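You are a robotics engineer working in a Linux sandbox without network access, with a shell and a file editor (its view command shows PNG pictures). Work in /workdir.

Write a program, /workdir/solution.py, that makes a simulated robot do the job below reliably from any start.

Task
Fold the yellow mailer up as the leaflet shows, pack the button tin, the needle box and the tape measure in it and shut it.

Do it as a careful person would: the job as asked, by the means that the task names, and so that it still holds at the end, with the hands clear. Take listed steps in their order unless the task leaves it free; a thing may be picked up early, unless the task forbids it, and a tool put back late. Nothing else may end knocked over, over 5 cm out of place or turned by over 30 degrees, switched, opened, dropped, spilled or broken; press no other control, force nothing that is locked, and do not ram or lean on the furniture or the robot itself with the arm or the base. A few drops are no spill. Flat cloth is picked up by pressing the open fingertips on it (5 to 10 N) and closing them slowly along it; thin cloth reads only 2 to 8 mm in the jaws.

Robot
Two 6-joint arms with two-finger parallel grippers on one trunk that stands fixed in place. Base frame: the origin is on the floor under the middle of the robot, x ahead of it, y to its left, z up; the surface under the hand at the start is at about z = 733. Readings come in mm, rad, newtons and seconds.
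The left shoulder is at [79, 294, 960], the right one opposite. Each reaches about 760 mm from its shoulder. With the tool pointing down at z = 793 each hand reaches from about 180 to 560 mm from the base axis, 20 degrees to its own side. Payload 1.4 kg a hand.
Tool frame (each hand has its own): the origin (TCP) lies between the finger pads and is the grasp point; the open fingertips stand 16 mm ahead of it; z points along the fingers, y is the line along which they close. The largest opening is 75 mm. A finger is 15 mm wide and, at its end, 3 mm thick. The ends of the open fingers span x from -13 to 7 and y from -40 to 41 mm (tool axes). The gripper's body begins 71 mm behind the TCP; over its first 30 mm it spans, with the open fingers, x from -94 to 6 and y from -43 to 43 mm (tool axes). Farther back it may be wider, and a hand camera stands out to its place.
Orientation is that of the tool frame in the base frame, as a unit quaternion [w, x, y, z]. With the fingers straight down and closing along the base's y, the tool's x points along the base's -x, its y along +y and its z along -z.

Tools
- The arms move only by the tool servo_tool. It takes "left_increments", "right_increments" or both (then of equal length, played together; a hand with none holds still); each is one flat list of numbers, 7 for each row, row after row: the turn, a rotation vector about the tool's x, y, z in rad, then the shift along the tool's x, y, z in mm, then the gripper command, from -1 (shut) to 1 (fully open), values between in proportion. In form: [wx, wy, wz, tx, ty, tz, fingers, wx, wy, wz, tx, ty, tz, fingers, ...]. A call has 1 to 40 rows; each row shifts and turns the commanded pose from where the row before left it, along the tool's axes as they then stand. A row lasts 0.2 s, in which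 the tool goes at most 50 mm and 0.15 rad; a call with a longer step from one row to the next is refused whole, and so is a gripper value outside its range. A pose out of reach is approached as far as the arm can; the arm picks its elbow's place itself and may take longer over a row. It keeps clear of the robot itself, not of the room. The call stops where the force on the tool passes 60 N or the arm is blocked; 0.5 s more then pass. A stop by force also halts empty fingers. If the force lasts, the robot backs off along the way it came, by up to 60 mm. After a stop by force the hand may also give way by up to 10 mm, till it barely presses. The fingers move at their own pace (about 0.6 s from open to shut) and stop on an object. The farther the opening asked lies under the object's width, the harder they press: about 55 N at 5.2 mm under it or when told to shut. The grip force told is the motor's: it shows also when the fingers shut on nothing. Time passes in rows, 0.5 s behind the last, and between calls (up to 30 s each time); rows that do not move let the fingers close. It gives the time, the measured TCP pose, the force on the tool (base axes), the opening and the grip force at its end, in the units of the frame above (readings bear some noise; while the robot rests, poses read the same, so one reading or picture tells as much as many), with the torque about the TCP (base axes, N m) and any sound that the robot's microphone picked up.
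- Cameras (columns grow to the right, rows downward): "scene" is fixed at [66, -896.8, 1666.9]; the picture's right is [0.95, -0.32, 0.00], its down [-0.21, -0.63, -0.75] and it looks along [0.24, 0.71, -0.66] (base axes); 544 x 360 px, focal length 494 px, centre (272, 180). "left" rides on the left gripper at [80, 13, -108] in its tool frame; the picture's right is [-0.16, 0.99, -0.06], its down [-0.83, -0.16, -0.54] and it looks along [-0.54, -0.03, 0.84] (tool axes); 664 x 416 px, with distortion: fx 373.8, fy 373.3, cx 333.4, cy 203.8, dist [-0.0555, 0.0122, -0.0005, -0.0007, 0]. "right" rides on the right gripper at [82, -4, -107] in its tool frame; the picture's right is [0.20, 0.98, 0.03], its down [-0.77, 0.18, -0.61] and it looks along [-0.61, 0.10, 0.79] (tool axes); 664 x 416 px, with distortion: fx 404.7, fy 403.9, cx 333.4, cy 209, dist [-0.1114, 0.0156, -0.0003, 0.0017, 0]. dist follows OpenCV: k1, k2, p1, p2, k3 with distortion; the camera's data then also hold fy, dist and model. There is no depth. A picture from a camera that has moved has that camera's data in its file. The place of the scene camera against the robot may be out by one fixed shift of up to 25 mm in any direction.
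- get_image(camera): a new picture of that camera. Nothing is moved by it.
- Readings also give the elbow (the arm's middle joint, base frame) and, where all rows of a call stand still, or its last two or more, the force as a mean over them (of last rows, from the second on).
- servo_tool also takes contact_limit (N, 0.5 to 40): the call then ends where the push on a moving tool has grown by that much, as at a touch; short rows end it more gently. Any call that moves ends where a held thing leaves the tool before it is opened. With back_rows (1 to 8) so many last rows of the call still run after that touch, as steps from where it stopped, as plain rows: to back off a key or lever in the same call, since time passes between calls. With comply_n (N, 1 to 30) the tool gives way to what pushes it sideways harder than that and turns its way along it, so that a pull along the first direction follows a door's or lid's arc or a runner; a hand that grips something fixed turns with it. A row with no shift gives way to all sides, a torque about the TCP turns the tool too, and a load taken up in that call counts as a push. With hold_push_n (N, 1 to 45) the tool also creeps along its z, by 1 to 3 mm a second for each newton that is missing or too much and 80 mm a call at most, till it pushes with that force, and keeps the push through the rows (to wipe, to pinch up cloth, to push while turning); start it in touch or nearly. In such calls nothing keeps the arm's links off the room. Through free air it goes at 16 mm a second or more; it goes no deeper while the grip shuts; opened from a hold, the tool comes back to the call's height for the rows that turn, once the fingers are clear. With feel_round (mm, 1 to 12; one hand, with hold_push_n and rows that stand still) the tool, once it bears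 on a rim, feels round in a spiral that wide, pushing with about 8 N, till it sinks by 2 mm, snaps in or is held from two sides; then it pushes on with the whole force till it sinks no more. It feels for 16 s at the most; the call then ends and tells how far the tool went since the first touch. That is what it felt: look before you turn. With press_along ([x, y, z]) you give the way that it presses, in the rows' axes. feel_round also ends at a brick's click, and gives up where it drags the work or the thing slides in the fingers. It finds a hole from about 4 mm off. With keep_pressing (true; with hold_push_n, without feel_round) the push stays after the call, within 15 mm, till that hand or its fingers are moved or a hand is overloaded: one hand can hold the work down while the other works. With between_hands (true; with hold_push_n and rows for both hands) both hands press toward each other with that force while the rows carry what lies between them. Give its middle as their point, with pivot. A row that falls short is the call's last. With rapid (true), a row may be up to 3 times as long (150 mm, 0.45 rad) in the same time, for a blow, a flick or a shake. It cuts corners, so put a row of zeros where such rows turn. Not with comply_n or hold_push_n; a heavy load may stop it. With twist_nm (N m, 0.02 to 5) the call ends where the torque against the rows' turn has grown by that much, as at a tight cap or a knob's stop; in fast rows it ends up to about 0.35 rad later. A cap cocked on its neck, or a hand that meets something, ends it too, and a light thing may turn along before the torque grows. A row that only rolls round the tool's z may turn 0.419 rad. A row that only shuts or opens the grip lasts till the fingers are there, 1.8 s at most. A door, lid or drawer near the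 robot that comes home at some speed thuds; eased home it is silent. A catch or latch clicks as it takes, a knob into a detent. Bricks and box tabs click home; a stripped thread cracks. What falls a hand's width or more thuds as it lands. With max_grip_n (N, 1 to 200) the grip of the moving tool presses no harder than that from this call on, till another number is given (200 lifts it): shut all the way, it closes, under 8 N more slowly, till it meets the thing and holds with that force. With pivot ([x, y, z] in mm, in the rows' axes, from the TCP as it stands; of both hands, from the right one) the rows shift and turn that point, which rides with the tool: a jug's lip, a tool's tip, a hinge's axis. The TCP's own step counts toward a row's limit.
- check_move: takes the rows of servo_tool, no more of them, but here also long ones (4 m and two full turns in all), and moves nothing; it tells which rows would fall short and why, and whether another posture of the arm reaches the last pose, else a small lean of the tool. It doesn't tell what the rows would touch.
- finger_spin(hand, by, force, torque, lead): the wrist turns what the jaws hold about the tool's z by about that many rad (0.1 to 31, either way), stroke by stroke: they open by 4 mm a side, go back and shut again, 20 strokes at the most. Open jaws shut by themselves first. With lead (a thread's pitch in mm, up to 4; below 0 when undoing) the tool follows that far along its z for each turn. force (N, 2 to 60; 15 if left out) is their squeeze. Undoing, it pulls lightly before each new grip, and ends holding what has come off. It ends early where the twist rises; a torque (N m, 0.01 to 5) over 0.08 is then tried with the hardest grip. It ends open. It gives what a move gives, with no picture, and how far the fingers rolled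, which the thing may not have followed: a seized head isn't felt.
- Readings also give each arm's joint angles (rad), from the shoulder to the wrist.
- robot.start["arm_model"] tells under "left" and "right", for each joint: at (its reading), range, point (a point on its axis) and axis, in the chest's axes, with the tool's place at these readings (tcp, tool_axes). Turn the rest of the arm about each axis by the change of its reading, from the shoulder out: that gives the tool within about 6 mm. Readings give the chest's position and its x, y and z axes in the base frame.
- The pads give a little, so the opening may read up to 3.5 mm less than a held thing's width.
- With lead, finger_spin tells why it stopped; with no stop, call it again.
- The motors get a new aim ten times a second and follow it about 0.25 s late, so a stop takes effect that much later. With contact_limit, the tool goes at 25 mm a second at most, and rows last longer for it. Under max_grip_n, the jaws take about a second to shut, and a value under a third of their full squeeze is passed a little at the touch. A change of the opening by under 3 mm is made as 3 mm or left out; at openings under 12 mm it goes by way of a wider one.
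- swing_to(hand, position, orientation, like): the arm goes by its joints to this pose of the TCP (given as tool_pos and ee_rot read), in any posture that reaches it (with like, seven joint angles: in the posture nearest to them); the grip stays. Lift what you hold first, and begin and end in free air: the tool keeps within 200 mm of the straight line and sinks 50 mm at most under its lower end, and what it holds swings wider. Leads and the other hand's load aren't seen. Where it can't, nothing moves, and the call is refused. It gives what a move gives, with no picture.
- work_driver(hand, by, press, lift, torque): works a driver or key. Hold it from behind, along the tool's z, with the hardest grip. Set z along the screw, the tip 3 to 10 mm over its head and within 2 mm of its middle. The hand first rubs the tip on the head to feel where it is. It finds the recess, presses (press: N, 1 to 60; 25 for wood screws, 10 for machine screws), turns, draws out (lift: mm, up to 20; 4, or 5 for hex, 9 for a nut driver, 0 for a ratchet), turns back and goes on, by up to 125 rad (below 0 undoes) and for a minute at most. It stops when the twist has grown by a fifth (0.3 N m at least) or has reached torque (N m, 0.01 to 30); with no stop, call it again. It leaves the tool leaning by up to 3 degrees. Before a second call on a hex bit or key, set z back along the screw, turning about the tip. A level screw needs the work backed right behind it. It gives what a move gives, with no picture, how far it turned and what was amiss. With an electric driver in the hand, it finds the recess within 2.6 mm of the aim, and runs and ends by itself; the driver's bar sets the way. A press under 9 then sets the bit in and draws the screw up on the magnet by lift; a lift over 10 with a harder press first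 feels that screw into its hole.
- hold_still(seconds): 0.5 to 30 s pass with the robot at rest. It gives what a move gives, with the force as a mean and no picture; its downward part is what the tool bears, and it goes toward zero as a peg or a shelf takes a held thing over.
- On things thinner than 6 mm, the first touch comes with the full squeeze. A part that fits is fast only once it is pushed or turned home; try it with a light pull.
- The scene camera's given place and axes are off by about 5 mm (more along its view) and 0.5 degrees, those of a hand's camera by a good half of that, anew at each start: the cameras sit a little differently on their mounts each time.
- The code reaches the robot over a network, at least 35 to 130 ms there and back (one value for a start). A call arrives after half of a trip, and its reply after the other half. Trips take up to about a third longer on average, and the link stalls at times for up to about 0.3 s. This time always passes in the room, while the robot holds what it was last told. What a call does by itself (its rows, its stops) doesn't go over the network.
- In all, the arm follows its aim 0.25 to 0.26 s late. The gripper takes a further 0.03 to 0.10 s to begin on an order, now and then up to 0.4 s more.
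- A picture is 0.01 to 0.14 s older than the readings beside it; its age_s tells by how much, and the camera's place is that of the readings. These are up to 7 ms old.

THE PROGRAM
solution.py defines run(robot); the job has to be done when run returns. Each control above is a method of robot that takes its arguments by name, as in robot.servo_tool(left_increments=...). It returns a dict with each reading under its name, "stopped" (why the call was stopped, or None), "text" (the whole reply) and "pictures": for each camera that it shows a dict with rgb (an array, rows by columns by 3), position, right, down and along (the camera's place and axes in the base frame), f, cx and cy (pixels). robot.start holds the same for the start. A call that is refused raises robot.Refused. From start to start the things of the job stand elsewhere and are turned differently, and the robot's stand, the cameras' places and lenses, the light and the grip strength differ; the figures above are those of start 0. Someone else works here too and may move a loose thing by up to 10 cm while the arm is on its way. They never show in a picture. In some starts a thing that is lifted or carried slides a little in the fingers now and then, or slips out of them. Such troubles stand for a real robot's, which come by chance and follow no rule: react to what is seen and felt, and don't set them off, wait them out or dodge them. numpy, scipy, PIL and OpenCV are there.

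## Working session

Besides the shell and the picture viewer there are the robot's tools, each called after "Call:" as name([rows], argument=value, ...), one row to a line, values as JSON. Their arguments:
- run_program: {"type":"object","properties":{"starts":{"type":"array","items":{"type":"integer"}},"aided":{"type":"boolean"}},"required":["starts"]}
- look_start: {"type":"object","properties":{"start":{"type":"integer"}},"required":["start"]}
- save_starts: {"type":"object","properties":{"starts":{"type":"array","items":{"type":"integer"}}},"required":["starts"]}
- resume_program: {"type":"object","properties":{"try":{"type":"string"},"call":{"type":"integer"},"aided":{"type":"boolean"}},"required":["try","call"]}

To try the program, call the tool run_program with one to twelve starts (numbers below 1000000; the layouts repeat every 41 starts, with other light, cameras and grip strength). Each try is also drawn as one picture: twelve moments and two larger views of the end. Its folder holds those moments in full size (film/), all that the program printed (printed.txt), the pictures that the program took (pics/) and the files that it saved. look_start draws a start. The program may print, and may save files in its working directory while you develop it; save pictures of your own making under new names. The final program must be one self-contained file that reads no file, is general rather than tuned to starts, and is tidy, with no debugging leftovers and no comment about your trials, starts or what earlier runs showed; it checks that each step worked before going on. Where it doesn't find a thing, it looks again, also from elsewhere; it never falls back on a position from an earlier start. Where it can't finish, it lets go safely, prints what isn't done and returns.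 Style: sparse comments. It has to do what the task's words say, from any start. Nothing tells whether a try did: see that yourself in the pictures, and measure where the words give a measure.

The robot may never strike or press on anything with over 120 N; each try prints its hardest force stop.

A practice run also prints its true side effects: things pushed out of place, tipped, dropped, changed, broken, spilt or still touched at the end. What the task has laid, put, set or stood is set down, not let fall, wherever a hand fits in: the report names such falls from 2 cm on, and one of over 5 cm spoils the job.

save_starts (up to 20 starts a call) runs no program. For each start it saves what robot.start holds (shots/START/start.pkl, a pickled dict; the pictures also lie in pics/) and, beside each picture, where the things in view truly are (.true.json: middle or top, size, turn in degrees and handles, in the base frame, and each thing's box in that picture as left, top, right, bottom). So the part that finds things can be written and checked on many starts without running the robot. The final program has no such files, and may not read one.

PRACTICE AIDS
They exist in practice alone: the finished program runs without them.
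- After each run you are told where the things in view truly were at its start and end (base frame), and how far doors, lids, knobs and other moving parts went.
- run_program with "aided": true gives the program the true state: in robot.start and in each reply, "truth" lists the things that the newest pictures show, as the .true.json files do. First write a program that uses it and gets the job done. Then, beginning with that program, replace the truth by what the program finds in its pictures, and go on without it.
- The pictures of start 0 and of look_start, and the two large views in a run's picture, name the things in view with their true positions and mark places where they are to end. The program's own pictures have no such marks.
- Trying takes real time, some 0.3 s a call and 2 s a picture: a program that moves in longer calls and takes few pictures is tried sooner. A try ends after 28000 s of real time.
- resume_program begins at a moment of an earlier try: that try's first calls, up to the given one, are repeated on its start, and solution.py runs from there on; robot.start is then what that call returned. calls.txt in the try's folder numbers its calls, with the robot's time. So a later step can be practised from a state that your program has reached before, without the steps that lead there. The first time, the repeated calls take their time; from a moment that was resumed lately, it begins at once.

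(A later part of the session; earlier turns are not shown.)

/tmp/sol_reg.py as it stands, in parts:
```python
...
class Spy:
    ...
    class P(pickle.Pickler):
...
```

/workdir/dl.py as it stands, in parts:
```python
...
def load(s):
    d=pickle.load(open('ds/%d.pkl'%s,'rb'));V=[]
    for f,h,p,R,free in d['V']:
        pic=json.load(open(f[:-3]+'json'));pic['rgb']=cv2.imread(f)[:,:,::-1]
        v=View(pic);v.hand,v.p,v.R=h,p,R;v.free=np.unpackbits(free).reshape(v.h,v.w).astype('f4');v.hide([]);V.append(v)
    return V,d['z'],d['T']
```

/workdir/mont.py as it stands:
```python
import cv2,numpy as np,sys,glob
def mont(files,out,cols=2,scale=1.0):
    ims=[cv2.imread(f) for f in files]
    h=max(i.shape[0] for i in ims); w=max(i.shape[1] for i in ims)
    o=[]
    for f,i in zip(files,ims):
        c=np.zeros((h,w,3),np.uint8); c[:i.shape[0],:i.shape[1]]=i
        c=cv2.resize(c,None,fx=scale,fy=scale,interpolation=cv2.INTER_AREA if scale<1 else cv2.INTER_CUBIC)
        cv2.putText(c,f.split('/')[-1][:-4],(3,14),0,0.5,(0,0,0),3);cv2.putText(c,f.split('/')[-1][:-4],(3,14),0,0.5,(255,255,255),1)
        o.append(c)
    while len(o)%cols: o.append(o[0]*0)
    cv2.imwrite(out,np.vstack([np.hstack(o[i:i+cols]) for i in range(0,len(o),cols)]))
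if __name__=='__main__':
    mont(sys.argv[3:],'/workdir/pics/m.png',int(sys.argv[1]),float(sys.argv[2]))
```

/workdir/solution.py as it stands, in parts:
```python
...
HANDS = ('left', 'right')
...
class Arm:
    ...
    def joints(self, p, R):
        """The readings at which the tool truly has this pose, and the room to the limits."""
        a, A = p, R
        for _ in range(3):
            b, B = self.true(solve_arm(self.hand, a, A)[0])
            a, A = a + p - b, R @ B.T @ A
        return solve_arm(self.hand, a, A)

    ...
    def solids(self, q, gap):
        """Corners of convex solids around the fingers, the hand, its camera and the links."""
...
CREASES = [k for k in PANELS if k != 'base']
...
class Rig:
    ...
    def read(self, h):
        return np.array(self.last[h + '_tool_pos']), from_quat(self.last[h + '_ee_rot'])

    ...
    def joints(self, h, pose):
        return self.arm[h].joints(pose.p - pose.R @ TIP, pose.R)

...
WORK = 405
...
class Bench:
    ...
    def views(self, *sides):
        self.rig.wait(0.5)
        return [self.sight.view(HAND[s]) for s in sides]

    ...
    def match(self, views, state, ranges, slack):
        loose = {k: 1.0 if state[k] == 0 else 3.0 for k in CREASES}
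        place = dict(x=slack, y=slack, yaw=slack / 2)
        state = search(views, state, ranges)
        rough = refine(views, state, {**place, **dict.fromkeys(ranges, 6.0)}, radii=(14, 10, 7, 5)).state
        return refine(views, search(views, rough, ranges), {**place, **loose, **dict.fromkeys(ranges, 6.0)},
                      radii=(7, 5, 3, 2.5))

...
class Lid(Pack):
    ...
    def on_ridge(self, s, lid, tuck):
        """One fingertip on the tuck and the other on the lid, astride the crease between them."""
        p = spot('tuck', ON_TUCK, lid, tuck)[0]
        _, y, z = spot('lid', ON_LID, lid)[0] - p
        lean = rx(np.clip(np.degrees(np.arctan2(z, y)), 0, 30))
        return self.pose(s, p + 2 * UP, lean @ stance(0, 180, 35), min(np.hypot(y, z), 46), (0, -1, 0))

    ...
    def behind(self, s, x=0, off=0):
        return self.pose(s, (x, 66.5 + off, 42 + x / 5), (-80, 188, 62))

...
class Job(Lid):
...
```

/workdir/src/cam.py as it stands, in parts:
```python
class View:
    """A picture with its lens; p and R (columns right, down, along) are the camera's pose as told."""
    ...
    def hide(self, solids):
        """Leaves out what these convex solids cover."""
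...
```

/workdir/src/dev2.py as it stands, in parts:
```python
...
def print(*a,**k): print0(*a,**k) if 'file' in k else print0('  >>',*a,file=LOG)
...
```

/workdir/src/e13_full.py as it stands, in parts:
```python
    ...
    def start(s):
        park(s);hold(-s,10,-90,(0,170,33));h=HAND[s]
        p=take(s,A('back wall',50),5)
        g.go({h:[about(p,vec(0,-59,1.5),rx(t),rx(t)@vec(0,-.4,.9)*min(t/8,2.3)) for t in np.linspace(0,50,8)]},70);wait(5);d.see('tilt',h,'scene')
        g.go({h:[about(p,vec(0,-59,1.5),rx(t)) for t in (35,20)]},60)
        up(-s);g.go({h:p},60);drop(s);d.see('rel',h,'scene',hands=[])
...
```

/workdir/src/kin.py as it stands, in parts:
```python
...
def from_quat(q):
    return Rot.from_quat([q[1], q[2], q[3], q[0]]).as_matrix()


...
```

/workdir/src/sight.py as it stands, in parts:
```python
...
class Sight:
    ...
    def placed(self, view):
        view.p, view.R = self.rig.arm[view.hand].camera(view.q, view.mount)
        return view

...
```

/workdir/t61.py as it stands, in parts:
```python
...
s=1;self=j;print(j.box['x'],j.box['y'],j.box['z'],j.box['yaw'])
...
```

```bash
cd /workdir && python3 - <<'E'
from mont import mont
def f(s,l): return ['runs/174_start%d/pics/%s_%s.png'%(s,k[:-1],{'l':'left','r':'right'}[k[-1]]) for k in l.split()]
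mont(f(137,'852r 892r 901r 911r 853l 893l 902l 912l 931r 961r 970r 979r 986r 1033r 1051r 1057r'),'pics/m1.png',4,0.62)
mont(f(138,'871r 910r 917r 937r 872l 911l 918l 938l 968r 980r 1033r 1040r')+f(139,'940r 951r 964r 965l'),'pics/m2.png',4,0.62)
E
ls runs/174_start130/pics/*.png | xargs -n1 basename | sort -n | awk -F_ '$1>860 && $1<1115' | sed 's/.png//;s/_left/l/;s/_right/r/' | tr '\n' ' '; grep -n "def follow" -A28 src/rig.py; grep -n "def match" -A8 src/bench.py; grep -n "def release" -A16 src/job.py
```

```text
876r 877l 880r 881l 884r 885l 888r 889l 928r 929l 932r 933l 941r 942l 950r 951l 954r 955l 964r 965l 974r 975l 978r 979l 1008r 1009l 1015r 1016l 1022r 1023l 1031r 1032l 1035r 1036l 1045r 1046l 1054r 1055l 1058r 1059l 1066r 1067l 1070r 1071l 1078r 1079l 1082r 1083l 1101r 1102l 1105r 1106l 1113r 1114l 225:    def follow(self, ways, most=11.0):
226-        """Keeps the fingertips to these poses, whichever way a light load pushes them."""
227-        push, count = {h: self.aim[h].push for h in ways}, max(map(len, ways.values()))
228-        for i in range(count + 4):
229-            self.go({h: way[min(i, len(way) - 1)].moved(push=push[h]) for h, way in ways.items()}, 40)
230-            lags = {h: self.aim[h].p - self.at(h).p for h in ways}
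231-            if i >= count - 1 and max(map(np.linalg.norm, lags.values())) < 2:
232-                break
233-            for h, lag in lags.items():
234-                push[h] = push[h] + np.linalg.solve(self.give(h, self.aim[h]) + 0.5 * np.eye(3), lag)
235-                push[h] *= most / max(most, np.linalg.norm(push[h]))
134:    def match(self, views, state, ranges, slack):
135-        loose = {k: 1.0 if state[k] == 0 else 3.0 for k in CREASES}
136-        place = dict(x=slack, y=slack, yaw=slack / 2)
137-        state = search(views, state, ranges)
138-        rough = refine(views, state, {**place, **dict.fromkeys(ranges, 6.0)}, radii=(14, 10, 7, 5)).state
139-        return refine(views, search(views, rough, ranges), {**place, **loose, **dict.fromkeys(ranges, 6.0)},
140-                      radii=(7, 5, 3, 2.5))
141-
142-    def look(self, sides, ranges={}, earlier=[]):
15:    def release(self):
16-        """Takes the load off both hands, then opens and withdraws each as far as it will go."""
17-        def relax(s):
18-            self.go({s: self.at(s).moved(gap=self.aim(s).gap)}, rest=1)
19-
20-        def back_off(s):
21-            self.let_go(s, self.at(s).gap + 16 if self.aim(s).gap == 0 and self.at(s).gap > 0.8 else 0)
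22-
23-        for action in (relax, back_off, self.park, self.park):
24-            for s in HAND:
25-                with suppress(Exception):
26-                    action(s)
27-
28-    def perform(self, step, *args):
29-        self.rig.chest = CHEST
30-        for _ in range(3):
31-            try:
```

View /workdir/pics/m1.png

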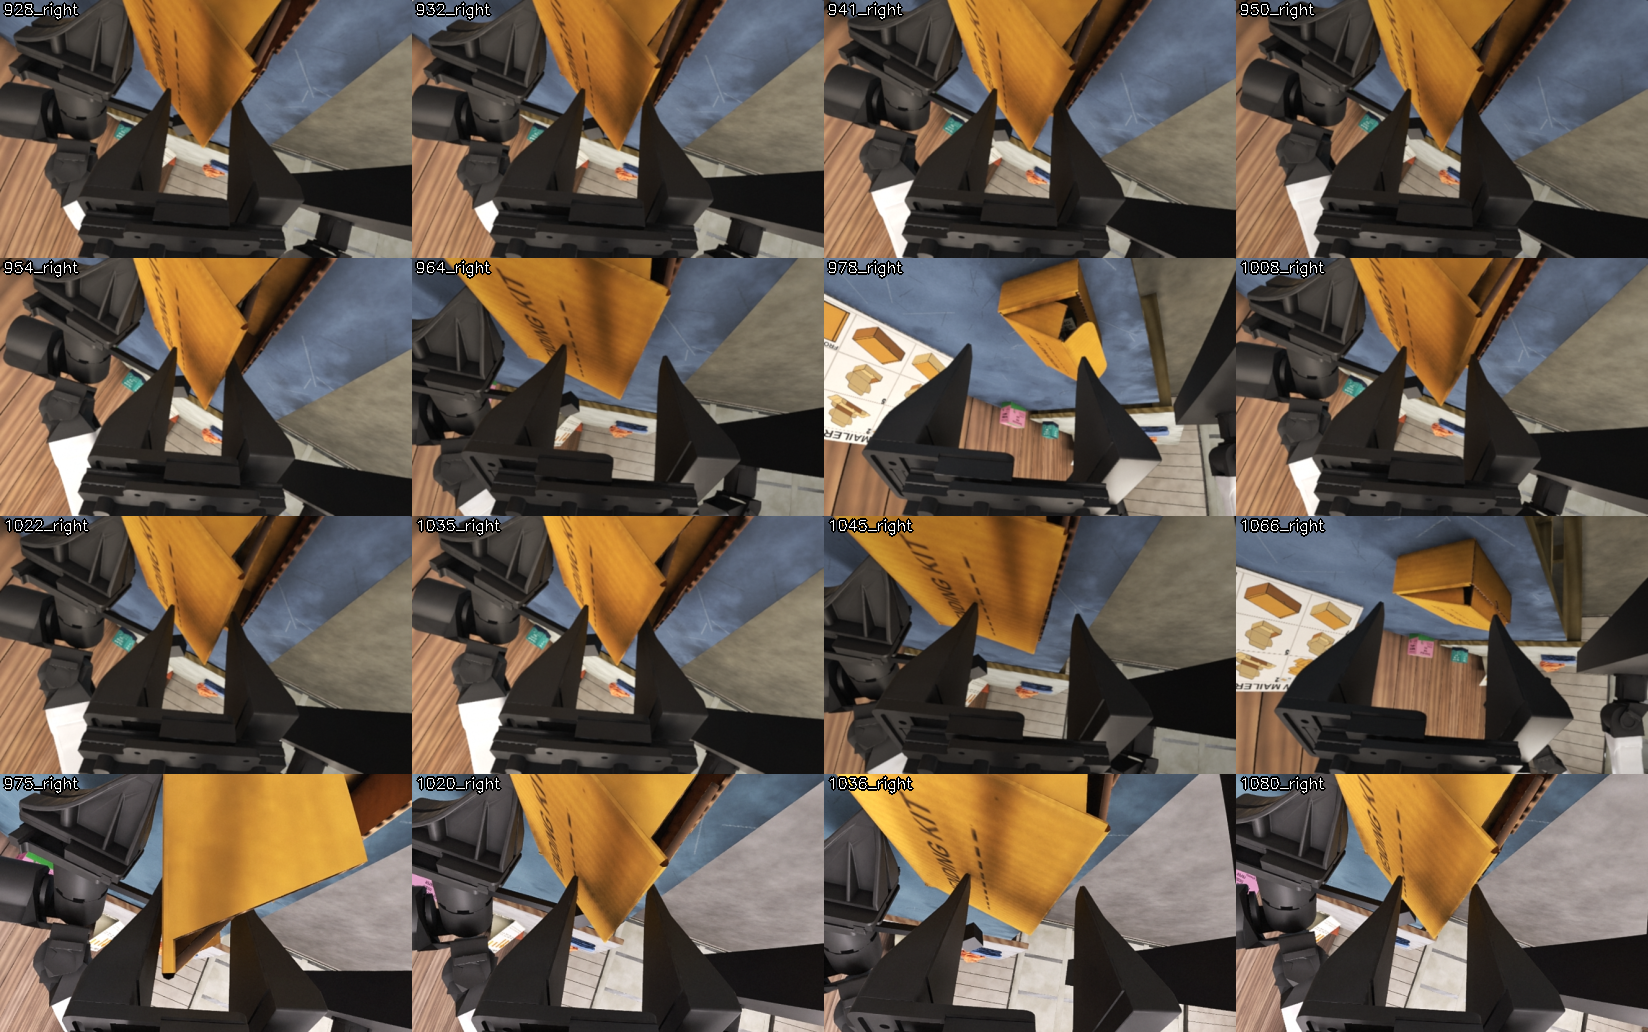

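View /workdir/pics/m2.png

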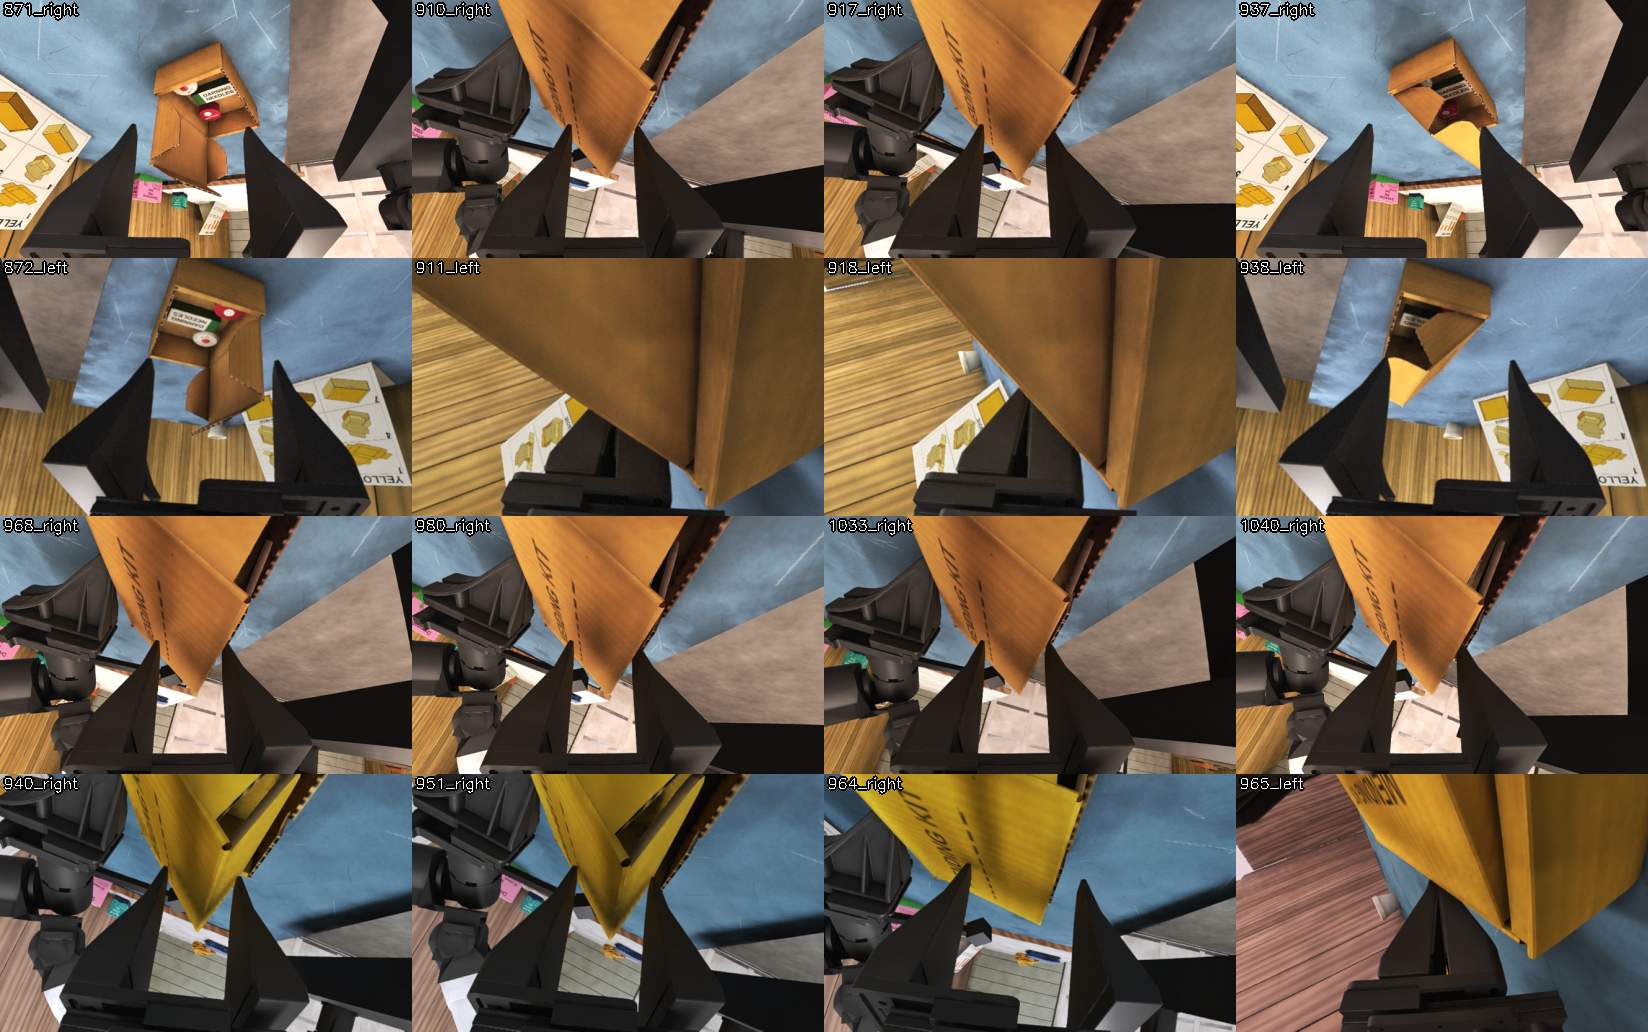

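```bash
cd /workdir && python3 - <<'E'
from mont import mont
def f(s,l): return ['runs/174_start%d/pics/%s_%s.png'%(s,k[:-1],{'l':'left','r':'right'}[k[-1]]) for k in l.split()]
mont(f(130,'928r 932r 941r 950r 954r 964r 978r 1008r 1022r 1035r 1045r 1066r')+f(135,'975r 1020r 1036r 1080r'),'pics/m1.png',4,0.62)
E
for d in runs/16[3-7]_*; do [ -f $d/log.txt ] && grep -q tuck_in $d/log.txt && { echo $d; grep "tuck_in" $d/log.txt | grep '~' | sed 's/^ *[0-9]* *[0-9]*s tuck_in//' | cut -c1-75 | head -7; }; done; grep -n "def tuck_in" -A26 keep/final2.py; python3 - <<'E'
import glob,json
for r in sorted(glob.glob('/workdir/runs/168_*')+glob.glob('/workdir/runs/174_*')+glob.glob('/workdir/runs/162_*')):
    c=[l.split() for l in open(r+'/calls.txt')]
    g=[i for i,l in enumerate(c) if l[3]=='get_image' and c[i-1][3]!='get_image']
    d=[b-a-3 for a,b in zip(g,g[1:])]
    print(r[-12:],d[-9:])
E
```

```text
runs/163_start111
 195 0.83: b=91 lid=74~75 tuck=60~62 box(398,8,-86) err(-1,-2,-1) r e(0,7,1
 195 0.79: lid=75~76 tuck=101~105 box(390,8,-87) err(0,-3,0) r e(3,6,-1) P(
runs/163_start115
 214 0.87: b=91 lid=77~77 tuck=100~105 box(405,0,-85) err(0,-1,0) r e(3,4,-
runs/164_start111
 103 0.78: b=91 lid=56~56 tuck=98~98 box(400,9,-87) err(-1,-1,0) r e(0,-2,-
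 100 0.75: lid=52~57 tuck=104~101 box(396,11,-89) err(-1,-6,0) r e(-1,-2,-1
 69 0.58: lid=48~50 tuck=106~108 box(394,18,-90) err(-2,-3,0) r e(-2,1,1) P
 164 0.75: lid=72~73 tuck=62~63 box(397,8,-89) err(0,-9,0) r e(-6,6,3) P(0,
 125 0.87: lid=57~58 tuck=105~105 box(396,16,-89) err(-1,0,0) r e(0,-2,-1) 
 108 0.72: lid=53~53 tuck=110~109 box(393,15,-91) err(-1,-4,-1) r e(2,1,1) 
 185 0.77: lid=74~74 tuck=101~105 box(391,15,-90) err(0,-2,0) r e(2,7,1) P(
runs/165_start111
 110 0.74: b=91 lid=53~51 tuck=109~110 box(398,7,-87) err(0,-2,-1) r e(0,0,
 139 0.81: lid=60~62 tuck=111~103 box(397,10,-87) err(-1,0,0) r e(0,0,0) P(
 133 0.83: lid=60~60 tuck=118~122 box(397,8,-87) err(0,-2,-1) r e(1,-2,-1) 
 194 0.85: lid=72~72 tuck=102~105 box(392,9,-86) err(0,-1,0) r e(0,8,2) P(0
runs/166_start111
 143 0.81: lid=65~64 tuck=76~77 box(404,9,-87) err(0,-2,0) r e(-1,-1,0) P(0
 118 0.80: lid=58~57 tuck=96~96 box(405,10,-87) err(1,1,0) r e(-1,-2,0) P(0
 132 0.75: lid=59~58 tuck=100~101 box(403,9,-86) err(-2,0,0) r e(-1,-4,0) P
 141 0.80: lid=63~62 tuck=106~100 box(408,9,-86) err(3,-1,0) r e(-1,-3,0) P
 160 0.81: lid=64~63 tuck=106~98 box(406,9,-86) err(1,-1,0) r e(0,-3,0) P(0
 137 0.74: lid=64~62 tuck=106~99 box(410,7,-86) err(5,-2,1) r e(0,-3,0) P(-
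 210 0.93: lid=77~78 tuck=99~105 box(401,8,-86) err(-1,-1,-1) r e(6,8,-1) P
runs/167_start111
 151 0.84: lid=64~65 tuck=78~79 box(403,8,-85) err(-2,0,0) r e(0,-1,-1) P(-
 134 0.79: lid=56~58 tuck=100~101 box(401,5,-86) err(-3,-2,-1) r e(1,-2,0) 
 116 0.69: lid=56~53 tuck=115~125 box(402,8,-86) err(-1,2,-1) r e(1,-2,-1) 
 109 0.77: lid=60~60 tuck=120~101 box(401,8,-87) err(1,0,0) r e(-1,0,2) P(-
 122 0.64: lid=60~61 tuck=123~128 box(399,7,-87) err(-1,0,0) r e(-1,-2,1) P
 202 0.89: lid=75~76 tuck=101~105 box(395,6,-86) err(0,-1,0) r e(2,9,-1) P(
1983:    def tuck_in(self, s, bend):
1984-        """This hand bends the tuck in and lowers the lid, while the other backs the mailer."""
1985-        def steer(*stages):
1986-            stages = np.array([(self.box['lid'], self.box['tuck']), *stages])
1987-            steps = [step for a, b in zip(stages, stages[1:])
1988-                     for step in np.linspace(a, b, 2 + int(abs((b - a) / (3, 5)).max()))[1:]]
1989-            self.rig.follow({HAND[s]: [self.on_ridge(s, *step) for step in steps], HAND[-s]: [self.behind(-s)]})
1990-            self.box.update(lid=steps[-1][0], tuck=steps[-1][1])
1991-
1992-        self.box['tuck'] = np.clip(self.box['tuck'], 54, 0.57 * bend)
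1993-        lid, ajar, entry = max(0, self.box['lid']), max(53, self.box['lid'] + 2), self.behind(-s, 125, 14)
1994-        near = self.on_ridge(s, lid, self.box['tuck'])
1995-        self.go({-s: [*self.rig.detour(HAND[-s], entry), self.behind(-s, 0, 12), self.behind(-s, 0, 1)]})
1996-        self.go({s: [*self.rig.detour(HAND[s], near.moved(self.way(s, 120, 0, 22))), near.moved(22 * UP)]})
1997-        self.go({s: near.moved(5 * UP)}, 60)
1998-        self.rig.settle(*HANDS)
1999-        steer((min(lid + 15, ajar), 78), (np.clip(lid + 28, 40, ajar), 88), (ajar, bend))
2000-        steer((66, bend - 6), (72, bend - 11))
2001-        self.go({s: [self.on_lid(s, 74, 16, 48, 3), self.on_lid(s, 77, 5, force=3)], -s: self.behind(-s)}, 20)
2002-        self.look(HAND, {'lid': (60, 90), 'tuck': (45, 105)})
2003-        return self.box['tuck'] > 85
2004-
2005-    def press_lid(self, s):
2006-        self.go({s: [self.on_lid(s, 88, force=4), self.on_lid(s, 90, force=14)]}, 40, rest=3)
2007-        self.rig.wait(6)
2008-        self.go({s: [self.on_lid(s, 88), self.on_lid(s, 88).moved(50 * UP)]}, 60)
2009-        self.box.update(lid=90, tuck=90)
162_start101 [1, 38, 4, 1, 1, 57, 1, 44, 1]
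162_start102 [1, 22, 1, 1, 1, 40, 6, 1, 1]
162_start103 [1, 18, 1, 0, 3, 11, 3, 11, 3]
162_start108 [1, 22, 1, 1, 1, 44, 6, 1, 1]
162_start109 [1, 22, 1, 1, 1, 43, 6, 1, 1]
162_start111 [12, 9, 9, 2, 14, 15, 1, 30, 32]
162_start112 [3, 7, 25, -1, 8, 5, 2, 12, 12]
162_start113 [1, 1, 44, 4, 1, 35, 6, 1, 1]
162_start114 [1, 22, 1, 1, 1, 44, 6, 1, 1]
162_start115 [1, 36, 4, 1, 37, 4, 1, 51, 1]
162_start116 [1, 22, 1, 1, 1, 46, 10, 1, 1]
/162_start99 [1, 22, 1, 1, 1, 45, 10, 1, 1]
168_start118 [1, 36, 7, 2, 2, 10, 6, 1, 1]
168_start119 [1, 1, 1, 37, 7, 10, 6, 1, 1]
168_start120 [1, 1, 1, 36, 7, 10, 6, 1, 1]
168_start121 [1, 1, 1, 36, 7, 8, 6, 1, 1]
168_start122 [1, 1, 1, 36, 3, 6, 6, 1, 1]
168_start123 [1, 1, 1, 37, 7, 10, 10, 1, 1]
168_start124 [1, 1, 1, 35, 6, 10, 6, 1, 1]
168_start125 [1, 1, 1, 36, 7, 10, 6, 1, 1]
168_start126 [1, 1, 1, 36, 7, 10, 6, 1, 1]
168_start127 [1, 30, 1, 5, 4, 10, 6, 1, 1]
168_start128 [1, 1, 1, 34, 3, 6, 6, 1, 1]
168_start129 [1, 35, 3, 6, 2, 7, 6, 1, 1]
174_start130 [1, 5, 1, 5, 1, 5, 1, 5, 1]
174_start131 [1, 1, 1, 36, 7, 10, 6, 1, 1]
174_start132 [1, 1, 1, 35, 6, 7, 6, 1, 1]
174_start133 [1, 1, 1, 35, 7, 10, 10, 1, 1]
174_start134 [1, 1, 1, 36, 6, 10, 6, 1, 1]
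174_start135 [6, 4, 1, 29, 7, 7, 6, 1, 1]
174_start136 [1, 1, 1, 35, 7, 8, 6, 1, 1]
174_start137 [6, 6, 3, 12, 1, 25, 6, 5, 3]
174_start138 [12, 1, 28, 1, 5, 12, 1, 30, 4]
174_start139 [1, 1, 1, 37, 7, 10, 10, 1, 1]
174_start140 [1, 1, 1, 35, 7, 10, 6, 1, 1]
174_start141 [1, 1, 1, 36, 7, 10, 6, 1, 1]
```

View /workdir/pics/m1.png

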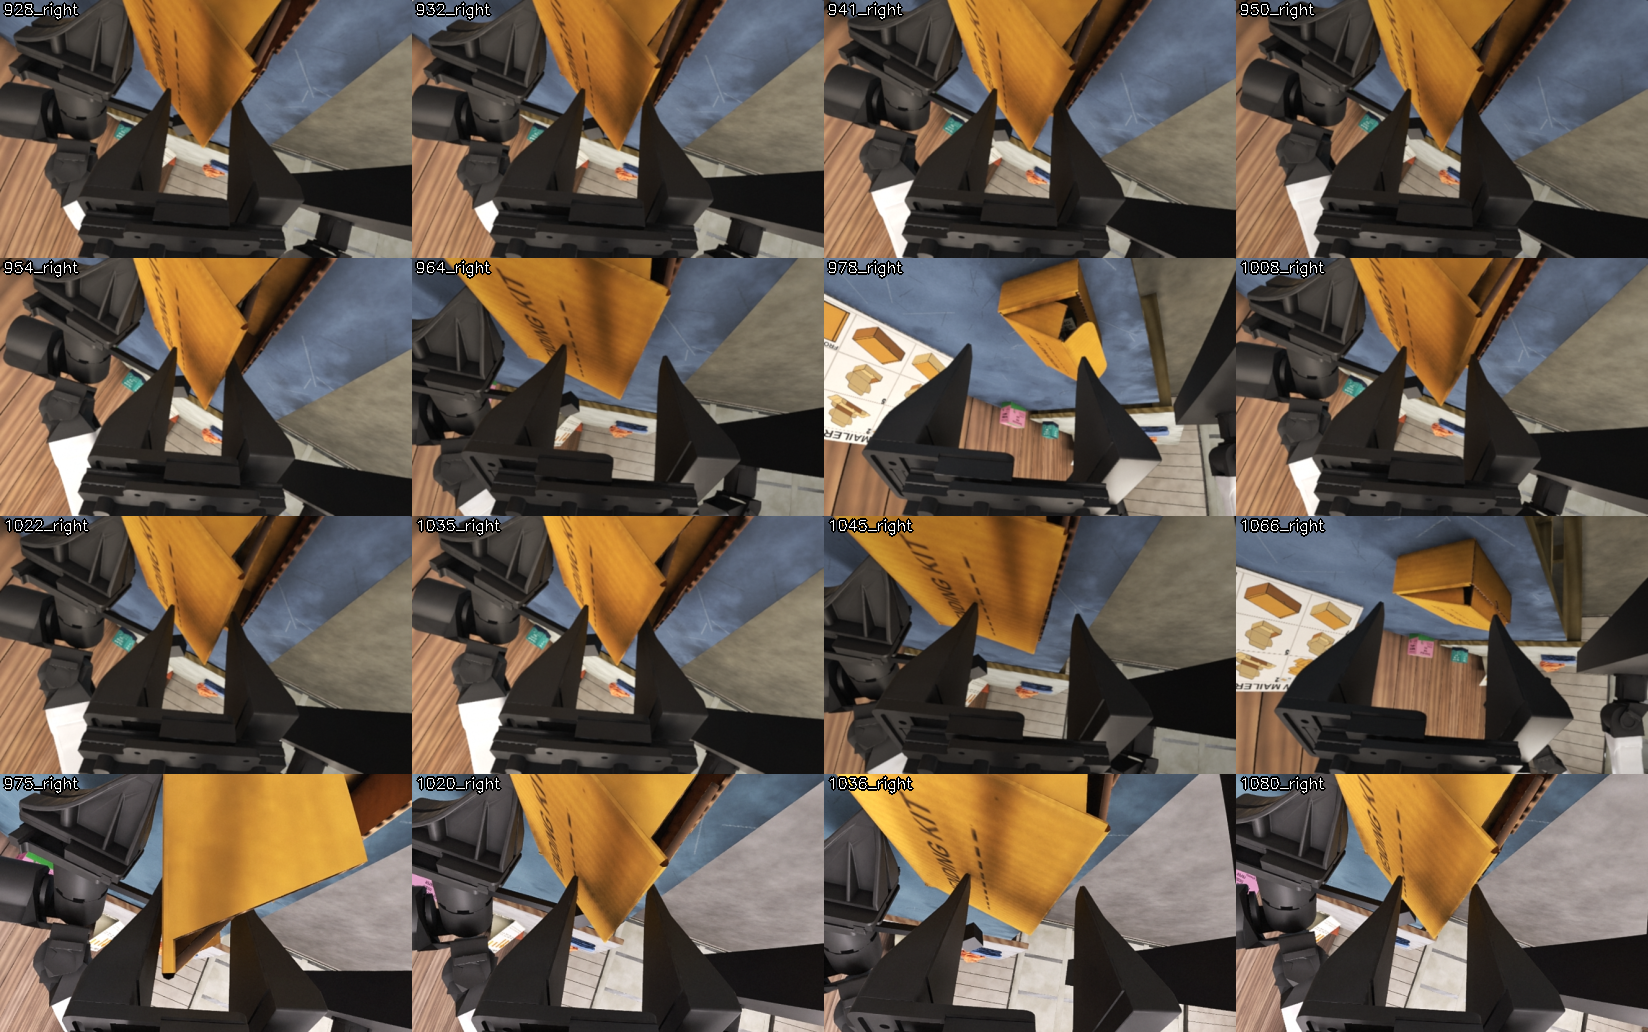

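```bash
cd /workdir && cat src/track.py
```

```text
def survey_pattern():
    """A raster that tells the panels at each millimetre of the blank, and points along all their edges."""
    raster, rows = np.zeros((600, 600), np.int32), []
    outlines = [o[:, :2].astype('f4') for *_, o in PANELS.values()]
    for i, o in enumerate(outlines):
        inside = cv2.fillPoly(np.zeros((600, 600), 'u1'), [np.round(o + 300).astype('i4')], 1)
        raster |= cv2.dilate(inside, np.ones((3, 3))).astype('i4') << i
    slot = np.array([(-2.2, -12.15), (-2.2, 12.15), (2.2, 12.15), (2.2, -12.15)])
    for i, o in [*enumerate(outlines), *[(0, slot + (x, y)) for x in (-91.5, 91.5) for y in (-30.85, 30.85)]]:
        for a, b in zip(o, np.roll(o, -1, 0)):
            n, (tx, ty) = int(np.linalg.norm(b - a) / 4), unit(b - a)
            for x, y in a + np.outer(np.arange(n) + 0.5, b - a) / max(n, 1):
                beyond = [j for j, other in enumerate(outlines)
                          if j != i and cv2.pointPolygonTest(other, (x + ty / 2, y - tx / 2), False) > 0]
                if not (abs(x) > 211 and 18 < abs(y) < 44):
                    rows.append((x, y, 0, ty, -tx, 0, i, (beyond + [i])[0]))
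    rows = np.array(rows)
    return raster, rows[:, :3], rows[:, 3:6], rows[:, 6].astype(int), rows[:, 7].astype(int)


RASTER, EDGE, OUTWARD, OWNER, BEYOND = survey_pattern()
PLACE = ('x', 'y', 'yaw')
Fit = namedtuple('Fit', 'state views cover met share')


def origin(state):
    return vec(state['x'], state['y'], state['z'])


def frames(state):
    """The axes and shifts of all panels in the base frame."""
    R, t = map(np.array, zip(*fold(state).values()))
    M = rz(state['yaw'])
    return M @ R, t @ M.T + origin(state)


def carry(panels, owner, points):
    return np.einsum('nij,nj->ni', panels[0][owner], points) + panels[1][owner]


def shown_edges(view, panels):
    """The edge points that a view shows: flat place, panel, pixel, normal and kind.
    The kind is 0 on the outline, 1 for a cut edge before card and 2 where card borders on card."""
    R, t = panels
    eye = np.einsum('kji,kj->ki', R, view.p - t)
    ray = eye[OWNER] - EDGE
    reach = np.linalg.norm(ray, axis=1)
    across, face, crease = (ray * OUTWARD).sum(1), np.sign(ray[:, 2]), OWNER != BEYOND
    round_off = (abs(ray[:, 2:]) * OUTWARD - np.outer(across * face, UP)) / np.hypot(across, ray[:, 2])[:, None]
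    flat = EDGE + 1.5 * np.where(crease[:, None], round_off, np.outer(face, UP))
    X = carry(panels, OWNER, flat)
    uv, ok = view.project(X)
    ok &= (abs(ray[:, 2]) > 0.06 * reach) & ~(crease & (face * eye[BEYOND, 2] > 0))
    local = (X[None] - t[:, None]) @ R
    share = eye[:, None, 2] / (eye[:, None, 2] - local[..., 2] + 1e-9)
    cell = np.clip(eye[:, None, :2] + share[..., None] * (local - eye[:, None])[..., :2] + 300.5, 0, 599).astype(int)
    k = np.arange(len(R))[:, None]
    hit = (RASTER[cell[..., 1], cell[..., 0]] >> k & 1 > 0) & (k != OWNER) & (k != BEYOND) & (share > 0)
    ok &= ~(hit & (share < 1 - 1 / reach)).any(0)
    along = view.project(carry(panels, OWNER, flat + np.cross(UP, OUTWARD)))[0] - uv
    length = np.linalg.norm(along, axis=1) + 1e-9
    ok &= length * reach > 0.3 * view.f[0]
    normal = along[:, ::-1] * (-1, 1) * (face / length)[:, None]
    kind = np.where(hit.any(0), 1 + (crease | (across < 0.3 * reach)), (OWNER == 0) & ~crease)
    return flat[ok], OWNER[ok], uv[ok], normal[ok], kind[ok]


def edge_strength(view, uv, normal, kind, radius):
    """How much each pixel along the normals looks like the card's edge."""
    steps = np.arange(-radius - 3, radius + 3.1, 0.5)
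    grid = (uv[:, None] + normal[:, None] * steps[:, None]).astype('f4')
    rgb, card, free = (cv2.remap(layer, grid, None, cv2.INTER_LINEAR) for layer in (view.smooth, view.warm, view.free))
    jump = rgb[:, 4:-8] - rgb[:, 8:-4]
    fits = np.where((kind == 0)[:, None] & (card[:, 12:] > 0.5), 0.15, (jump[..., 0] > jump[..., 2]) | (kind == 2)[:, None])
    clear = np.minimum(free[:, :-12], free[:, 12:]) > 0.99
    return np.linalg.norm(jump, axis=2) / (rgb[:, :-12, 0] + 60) * fits * clear * card[:, :-12], steps[6:-6]


def silhouette(view, panels):
    uv = np.round(view.project(carry(panels, OWNER, EDGE))[0] * 8 - 4).clip(-3e4, 3e4).astype('i4')
    mask = np.zeros(view.votes.shape, 'u1')
    for outline in np.split(uv, np.flatnonzero(np.diff(OWNER)) + 1)[:-1]:
        cv2.fillPoly(mask, [outline], 1, shift=4)
    return mask > 0


def likeness(views, state, slack):
    """Grows with the card that the model covers and with its edges that are met within slack pixels."""
    panels, total = frames(state), 0.0
    for view in views:
        total += view.votes[silhouette(view, panels)].sum() / 15
        if slack:
            _, _, uv, normal, kind = shown_edges(view, panels)
            if len(uv):
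                strength, steps = edge_strength(view, uv, normal, kind, slack)
                met = (np.minimum(strength / 0.12, 1) * (1 - 0.5 * (steps / slack) ** 2)).max(1)
                total += (met - 0.35 * view.free[uv[:, 1].astype(int), uv[:, 0].astype(int)]).sum()
    return total


def climb(score, x, steps):
    """Hill climbing along each axis, with ever shorter steps."""
    x, best = np.array(x, float), score(x)
    for step in steps:
        for _ in range(12):
            trials = [x + sign * step * axis for axis in np.eye(len(x)) for sign in (1, -1)]
            values = [score(trial) for trial in trials]
            if max(values) <= best:
                break
            x, best = trials[np.argmax(values)], max(values)
    return x


def search(views, state, ranges):
    """Tries the named creases through their ranges, all together and then one by one."""
    trials = [{**state, **{name: low + t * (high - low) for name, (low, high) in ranges.items()}}
              for t in np.linspace(0, 1, 25 * (len(ranges) > 1))]
    state = max([dict(state)] + trials, key=lambda trial: likeness(views, trial, 5))
    for _ in range(min(len(ranges), 2)):
        for name, (low, high) in ranges.items():
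            state[name] = max(np.arange(low, high + 0.1, 2.5), key=lambda a: likeness(views, {**state, name: a}, 5))
    return state


def refine(views, state, spread, wobble=(0.7, 0.25), radii=(10, 7, 5, 3, 2.5, 2.5)):
    """Fits the named values and the cameras' poses to the edges; gives them with their covariance."""
    names = list(spread)
    prior = np.r_[list(spread.values()), np.tile(np.repeat(wobble, 3), len(views))]
    x = np.zeros(len(prior))

    def unpack(x):
        moved = {**state, **{k: state[k] + d for k, d in zip(names, x)}}
        return moved, [view.nudged(d) for view, d in zip(views, x[len(names):].reshape(-1, 6))]

    def misses(x):
        moved, cameras = unpack(x)
        panels = frames(moved)
        return np.concatenate([((cameras[i].project(carry(panels, owner, flat))[0] - goal) * normal).sum(1)
                               for i, flat, owner, goal, normal in found] + [[]])

    for radius in radii:
        moved, cameras = unpack(x)
        found, expected = [], 1
        for i, view in enumerate(cameras):
            flat, owner, uv, normal, kind = shown_edges(view, frames(moved))
            if len(uv):
                strength, steps = edge_strength(view, uv, normal, kind, radius)
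                peak = (np.sqrt(strength) * np.exp(-0.5 * (steps / radius) ** 2))[:, 1:-1]
                peak = (peak * (strength[:, 1:-1] >= np.maximum(strength[:, 2:], strength[:, :-2]))).argmax(1) + 1
                a, b, c = (strength[np.arange(len(uv)), peak + d] for d in (-1, 0, 1))
                ok = (b > 0.05) & (b >= np.maximum(a, c))
                goal = uv + normal * (steps[peak] + 0.25 * (c - a) / (2 * b - a - c + 1e-6))[:, None]
                found.append((i, flat[ok], owner[ok], goal[ok], normal[ok]))
                expected += view.free[uv[:, 1].astype(int), uv[:, 0].astype(int)].sum()
        miss = misses(x)
        J = np.array([(misses(x + 0.02 * axis) - miss) / 0.02 for axis in np.eye(len(x))]).T
        step = np.zeros(len(x))
        for scale in radius * vec(1, 0.6, 0.4, 0.3, 0.3):
            weight = 0.5 / (1 + ((miss + J @ step) / scale) ** 2) ** 2
            cover = np.linalg.inv((J.T * weight) @ J + np.diag(prior ** -2.0))
            step = -cover @ ((J.T * weight) @ miss + x / prior ** 2)
        x = x + step
    met = (abs(miss + J @ step) < 1.5).sum()
    return Fit(*unpack(x), cover, met, met / expected)
```

Call:
save_starts(starts=[130,135,137,138,118,139,131,140])

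```text
shots/130: start.pkl, pics/000_scene.true.json, pics/000_right.true.json, pics/000_left.true.json
shots/135: start.pkl, pics/000_scene.true.json, pics/000_right.true.json, pics/000_left.true.json
shots/137: start.pkl, pics/000_scene.true.json, pics/000_right.true.json, pics/000_left.true.json
shots/138: start.pkl, pics/000_scene.true.json, pics/000_right.true.json, pics/000_left.true.json
shots/118: start.pkl, pics/000_scene.true.json, pics/000_right.true.json, pics/000_left.true.json
shots/139: start.pkl, pics/000_scene.true.json, pics/000_right.true.json, pics/000_left.true.json
shots/131: start.pkl, pics/000_scene.true.json, pics/000_right.true.json, pics/000_left.true.json
shots/140: start.pkl, pics/000_scene.true.json, pics/000_right.true.json, pics/000_left.true.json
```

```bash
cd /workdir && python3 - <<'E'
import pickle,glob,numpy as np
from scipy.spatial.transform import Rotation as Ro
o={}
for f in glob.glob('shots/*/start.pkl'):
    s=pickle.load(open(f,'rb'));w,x,y,z=s['right_ee_rot'];R=Ro.from_quat([x,y,z,w]).as_matrix()
    o[int(f.split('/')[1])]=np.round((np.array(s['pictures']['right']['position'])-s['right_tool_pos'])@R)
for k in (130,135,137,138,118,139,131,140): print(k,o[k])
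print(sorted(int(v[1]) for v in o.values()))
E
grep -n "def stance" -A8 src/*.py | grep -v "^src/e[0-9]\|rig0\|job0" | head -12; grep -n "def view" -A14 src/sight.py; grep -n "mount" src/arm.py src/rig.py src/sight.py src/cam.py; grep -n "def reaches" -A6 src/rig.py; sed -n '/^class Rig/,/def read/p' src/rig.py
```

```text
130 [  83.   -5. -108.]
135 [  85.  -11. -105.]
137 [  80.   -2. -109.]
138 [  81.   -5. -110.]
118 [  80.   -4. -109.]
139 [  86.   -3. -108.]
131 [  86.   -2. -109.]
140 [  81.  -14. -108.]
[-14, -14, -14, -13, -13, -12, -11, -11, -11, -11, -10, -10, -10, -10, -10, -10, -9, -9, -8, -8, -8, -7, -7, -7, -7, -6, -6, -6, -5, -5, -5, -5, -5, -5, -5, -5, -4, -4, -4, -4, -3, -3, -3, -3, -3, -3, -2, -2, -2, -2, -2]
src/rig.py:28:def stance(camera, toward=0.0, tilt=0.0):
src/rig.py-29-    """Tool axes: upright with the camera at this bearing, then tilted to point toward a bearing."""
src/rig.py-30-    return rz(toward) @ ry(-tilt) @ rz(camera + 180 - toward) @ DOWN
src/rig.py-31-
src/rig.py-32-
src/rig.py-33-class Rig:
src/rig.py-34-    """Moves both hands through true poses."""
src/rig.py-35-
src/rig.py-36-    def __init__(self, robot):
54:    def view(self, h):
55-        rig = self.rig
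56-        view = View(rig.picture(h), np.median(self.tints[h] or [(0.5, 1.0)], 0))
57-        p, R = rig.read(h)
58-        view.hand, view.q, view.mount = h, rig.angles(h), (R.T @ (view.p - p), R.T @ view.R)
59-        for k in HANDS:
60-            solids = rig.arm[k].solids(rig.angles(k), rig.last[k + '_opening'])
61-            self.placed(view).hide(solids[:3] if k == h else solids)
62-        if rig.last[h + '_opening'] > 74.5:
63-            self.tips[h].append(fingertips(view))
64-        return view
65-
66-    def placed(self, view):
67-        view.p, view.R = self.rig.arm[view.hand].camera(view.q, view.mount)
68-        return view
src/arm.py:43:    def camera(self, q, mount, errors=None, terms=None):
src/arm.py:46:        return p + R @ (mount[0] + e[30:33]), R @ turn(np.radians(e[33:])) @ mount[1]
src/sight.py:36:        uv = view.pixels((np.stack([np.full(Y.shape, 6), Y, Z], -1) - view.mount[0]) @ view.mount[1])[0]
src/sight.py:58:        view.hand, view.q, view.mount = h, rig.angles(h), (R.T @ (view.p - p), R.T @ view.R)
src/sight.py:67:        view.p, view.R = self.rig.arm[view.hand].camera(view.q, view.mount)
src/sight.py:78:        self.fixes.append((view.hand, view.q, view.mount, self.rig.arm[view.hand].terms(view.q), len(self.places) - 1,
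src/sight.py:90:            errors, places, out, mounts = dict(zip(HANDS, (x[:n], x[n:2 * n]))), x[2 * n + 1:].reshape(-1, 3), [], {}
src/sight.py:91:            for h, q, mounts[h], terms, k, p, R, whiten in self.fixes:
src/sight.py:92:                (a, A), M = arms[h].camera(q, mounts[h], errors[h], terms), rz(places[k, 2])
src/sight.py:97:            for h, (c, _) in mounts.items():
77:    def reaches(self, h, *poses):
78-        for pose in poses:
79-            q, room = self.joints(h, pose)
80-            if room < 0.1 or self.crowding(h, q, pose.gap):
81-                return False
82-        return True
83-
class Rig:
    """Moves both hands through true poses."""

    def __init__(self, robot):
        self.robot, self.last = robot, robot.start
        self.arm = {h: Arm(h) for h in HANDS}
        self.sent, self.aim, self.q, self.lead = {h: self.read(h) for h in HANDS}, {}, {}, {}
        self.clicks, self.carried, self.adrift, self.chest = 0, {}, set(), CHEST
        for h in HANDS:
            self.adopt(h, self.last[h + '_opening'])

    def read(self, h):
```

```bash
cd /workdir && nproc && cat > off_tuck.py <<'E'
import os
os.environ['OMP_NUM_THREADS']=os.environ['OPENBLAS_NUM_THREADS']='1'
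import pickle,glob,json,sys,time
from multiprocessing import Pool
from PIL import Image
from solution import *
def pics(n):
    run='runs/174_start%d'%n
    c=[l.split() for l in open(run+'/calls.txt')]
    g=[i for i,l in enumerate(c) if l[3]=='get_image'];P=sorted(glob.glob(run+'/pics/*.png'),key=lambda f:int(f.split('/')[-1].split('_')[0]))
    M=dict(zip(g[::-1],P[::-1]))
    k=[b for a,b in zip(g,g[1:]) if b-a>34 and b>750][0]
    return M[k],M[k+1]
def one(a):
    n,k=a
    class Rb: start=pickle.load(open('shots/%d/start.pkl'%n,'rb'))
    j=Job(Rb);j.box.update({k:90. for k in CREASES});j.box.update({'lid':53,'tuck':109,'left top':93,'right top':93,'left inner':86,'right inner':86})
    files=pics(n) if not k else ['runs/174_start%d/pics/%d_%s.png'%(n,k+i,h) for i,h in enumerate(('right','left'))]
    poses={'right':j.on_ridge(1,53,109),'left':j.behind(-1)};views=[]
    Q={h:j.rig.joints(h,poses[h])[0] for h in poses}
    for h,f in zip(('right','left'),files):
        pic=dict(Rb.start['pictures'][h]);pic['rgb']=np.array(Image.open(f).convert('RGB'))
        rgb=pic['rgb'].reshape(-1,3).astype(float)
        v=View(pic,(0.5,1.0))
        if hasattr(v,'tint'):
            try: v=View(pic,v.tint(v.card>0) if callable(v.tint) else v.tint)
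            except Exception as e: pass
        p,R=j.rig.read(h);v.hand,v.q,v.mount=h,Q[h],(R.T@(v.p-p),R.T@v.R)
        for kk in HANDS:
            so=j.rig.arm[kk].solids(Q[kk],poses[kk].gap);j.sight.placed(v).hide(so[:3] if kk==h else so)
        views.append(v)
    out='%d %s'%(n,files[0][-14:])
    for d in (0,-5,-10):
        f=j.match(views,{**j.box,'yaw':-90+d},{'lid':(35,80),'tuck':(55,125)},6.0);s=f.state
        out+=' | %d %.2f (%.0f %.0f %.0f) L%.0f T%.0f'%(f.met,f.share,s['x']-WORK,s['y'],s['yaw']+90,s['lid'],s['tuck'])
    return out
with Pool(4) as p:
    for o in p.imap(one,[(130,928),(137,892),(138,910),(135,1020),(139,940),(131,0),(140,0),(138,917)]): print(o,flush=True)
E
timeout 80 python3 off_tuck.py; grep -n "tint" src/cam.py src/sight.py src/setup.py | head; python3 - <<'E'
from mont import mont
mont(['runs/174_start%d/pics/%d_left.png'%a for a in ((139,941),(130,929),(138,911),(135,1021))],'pics/m1.png',4,0.5)
E
```

```text
2
130 /928_right.png | 54 0.36 (-2 3 1) L47 T115 | 64 0.47 (-3 4 -1) L49 T122 | 20 0.18 (2 -0 -10) L51 T123
137 /892_right.png | 73 0.37 (-0 0 2) L35 T101 | 50 0.28 (-4 -2 -3) L37 T105 | 40 0.22 (-0 1 -10) L36 T107
138 /910_right.png | 58 0.32 (-3 1 -1) L37 T106 | 53 0.32 (-1 2 -1) L33 T106 | 68 0.39 (-3 -0 -2) L37 T108
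135 1020_right.png | 85 0.57 (-0 -4 1) L49 T109 | 61 0.47 (-0 -4 -1) L50 T122 | 82 0.53 (0 -5 -1) L52 T85
139 /940_right.png | 82 0.52 (-3 -4 1) L47 T112 | 58 0.42 (-4 -3 -1) L46 T111 | 27 0.27 (-4 2 -9) L54 T88
131 /893_right.png | 112 0.72 (-2 2 -1) L57 T105 | 97 0.68 (-1 2 -1) L56 T110 | 12 0.10 (4 -1 -11) L58 T85
140 /919_right.png | 101 0.76 (3 1 1) L51 T107 | 117 0.71 (2 1 1) L49 T127 | 40 0.31 (-7 3 -2) L51 T90
138 /917_right.png | 29 0.18 (3 1 -1) L38 T98 | 19 0.11 (-0 3 -3) L35 T101 | 42 0.25 (-6 -2 -6) L34 T109
src/cam.py:6:    def __init__(self, pic, tint=(0.5, 1.0)):
src/cam.py:16:        self.card = ((b < (tint[0] + 0.2) * g - 8) & (g < 1.25 * tint[1] * r) & (g > 0.5 * tint[1] * r)).astype('f4')
src/cam.py:17:        self.warm = np.maximum(self.card, (b < (0.55 + 0.45 * tint[0] * tint[1]) * r - 4) & (g < 1.3 * tint[1] * r))
src/sight.py:51:        self.tints, self.tips = {h: [] for h in HANDS}, {h: [] for h in HANDS}
src/sight.py:56:        view = View(rig.picture(h), np.median(self.tints[h] or [(0.5, 1.0)], 0))
src/sight.py:81:        self.tints[view.hand].append((b / g, g / r))
```

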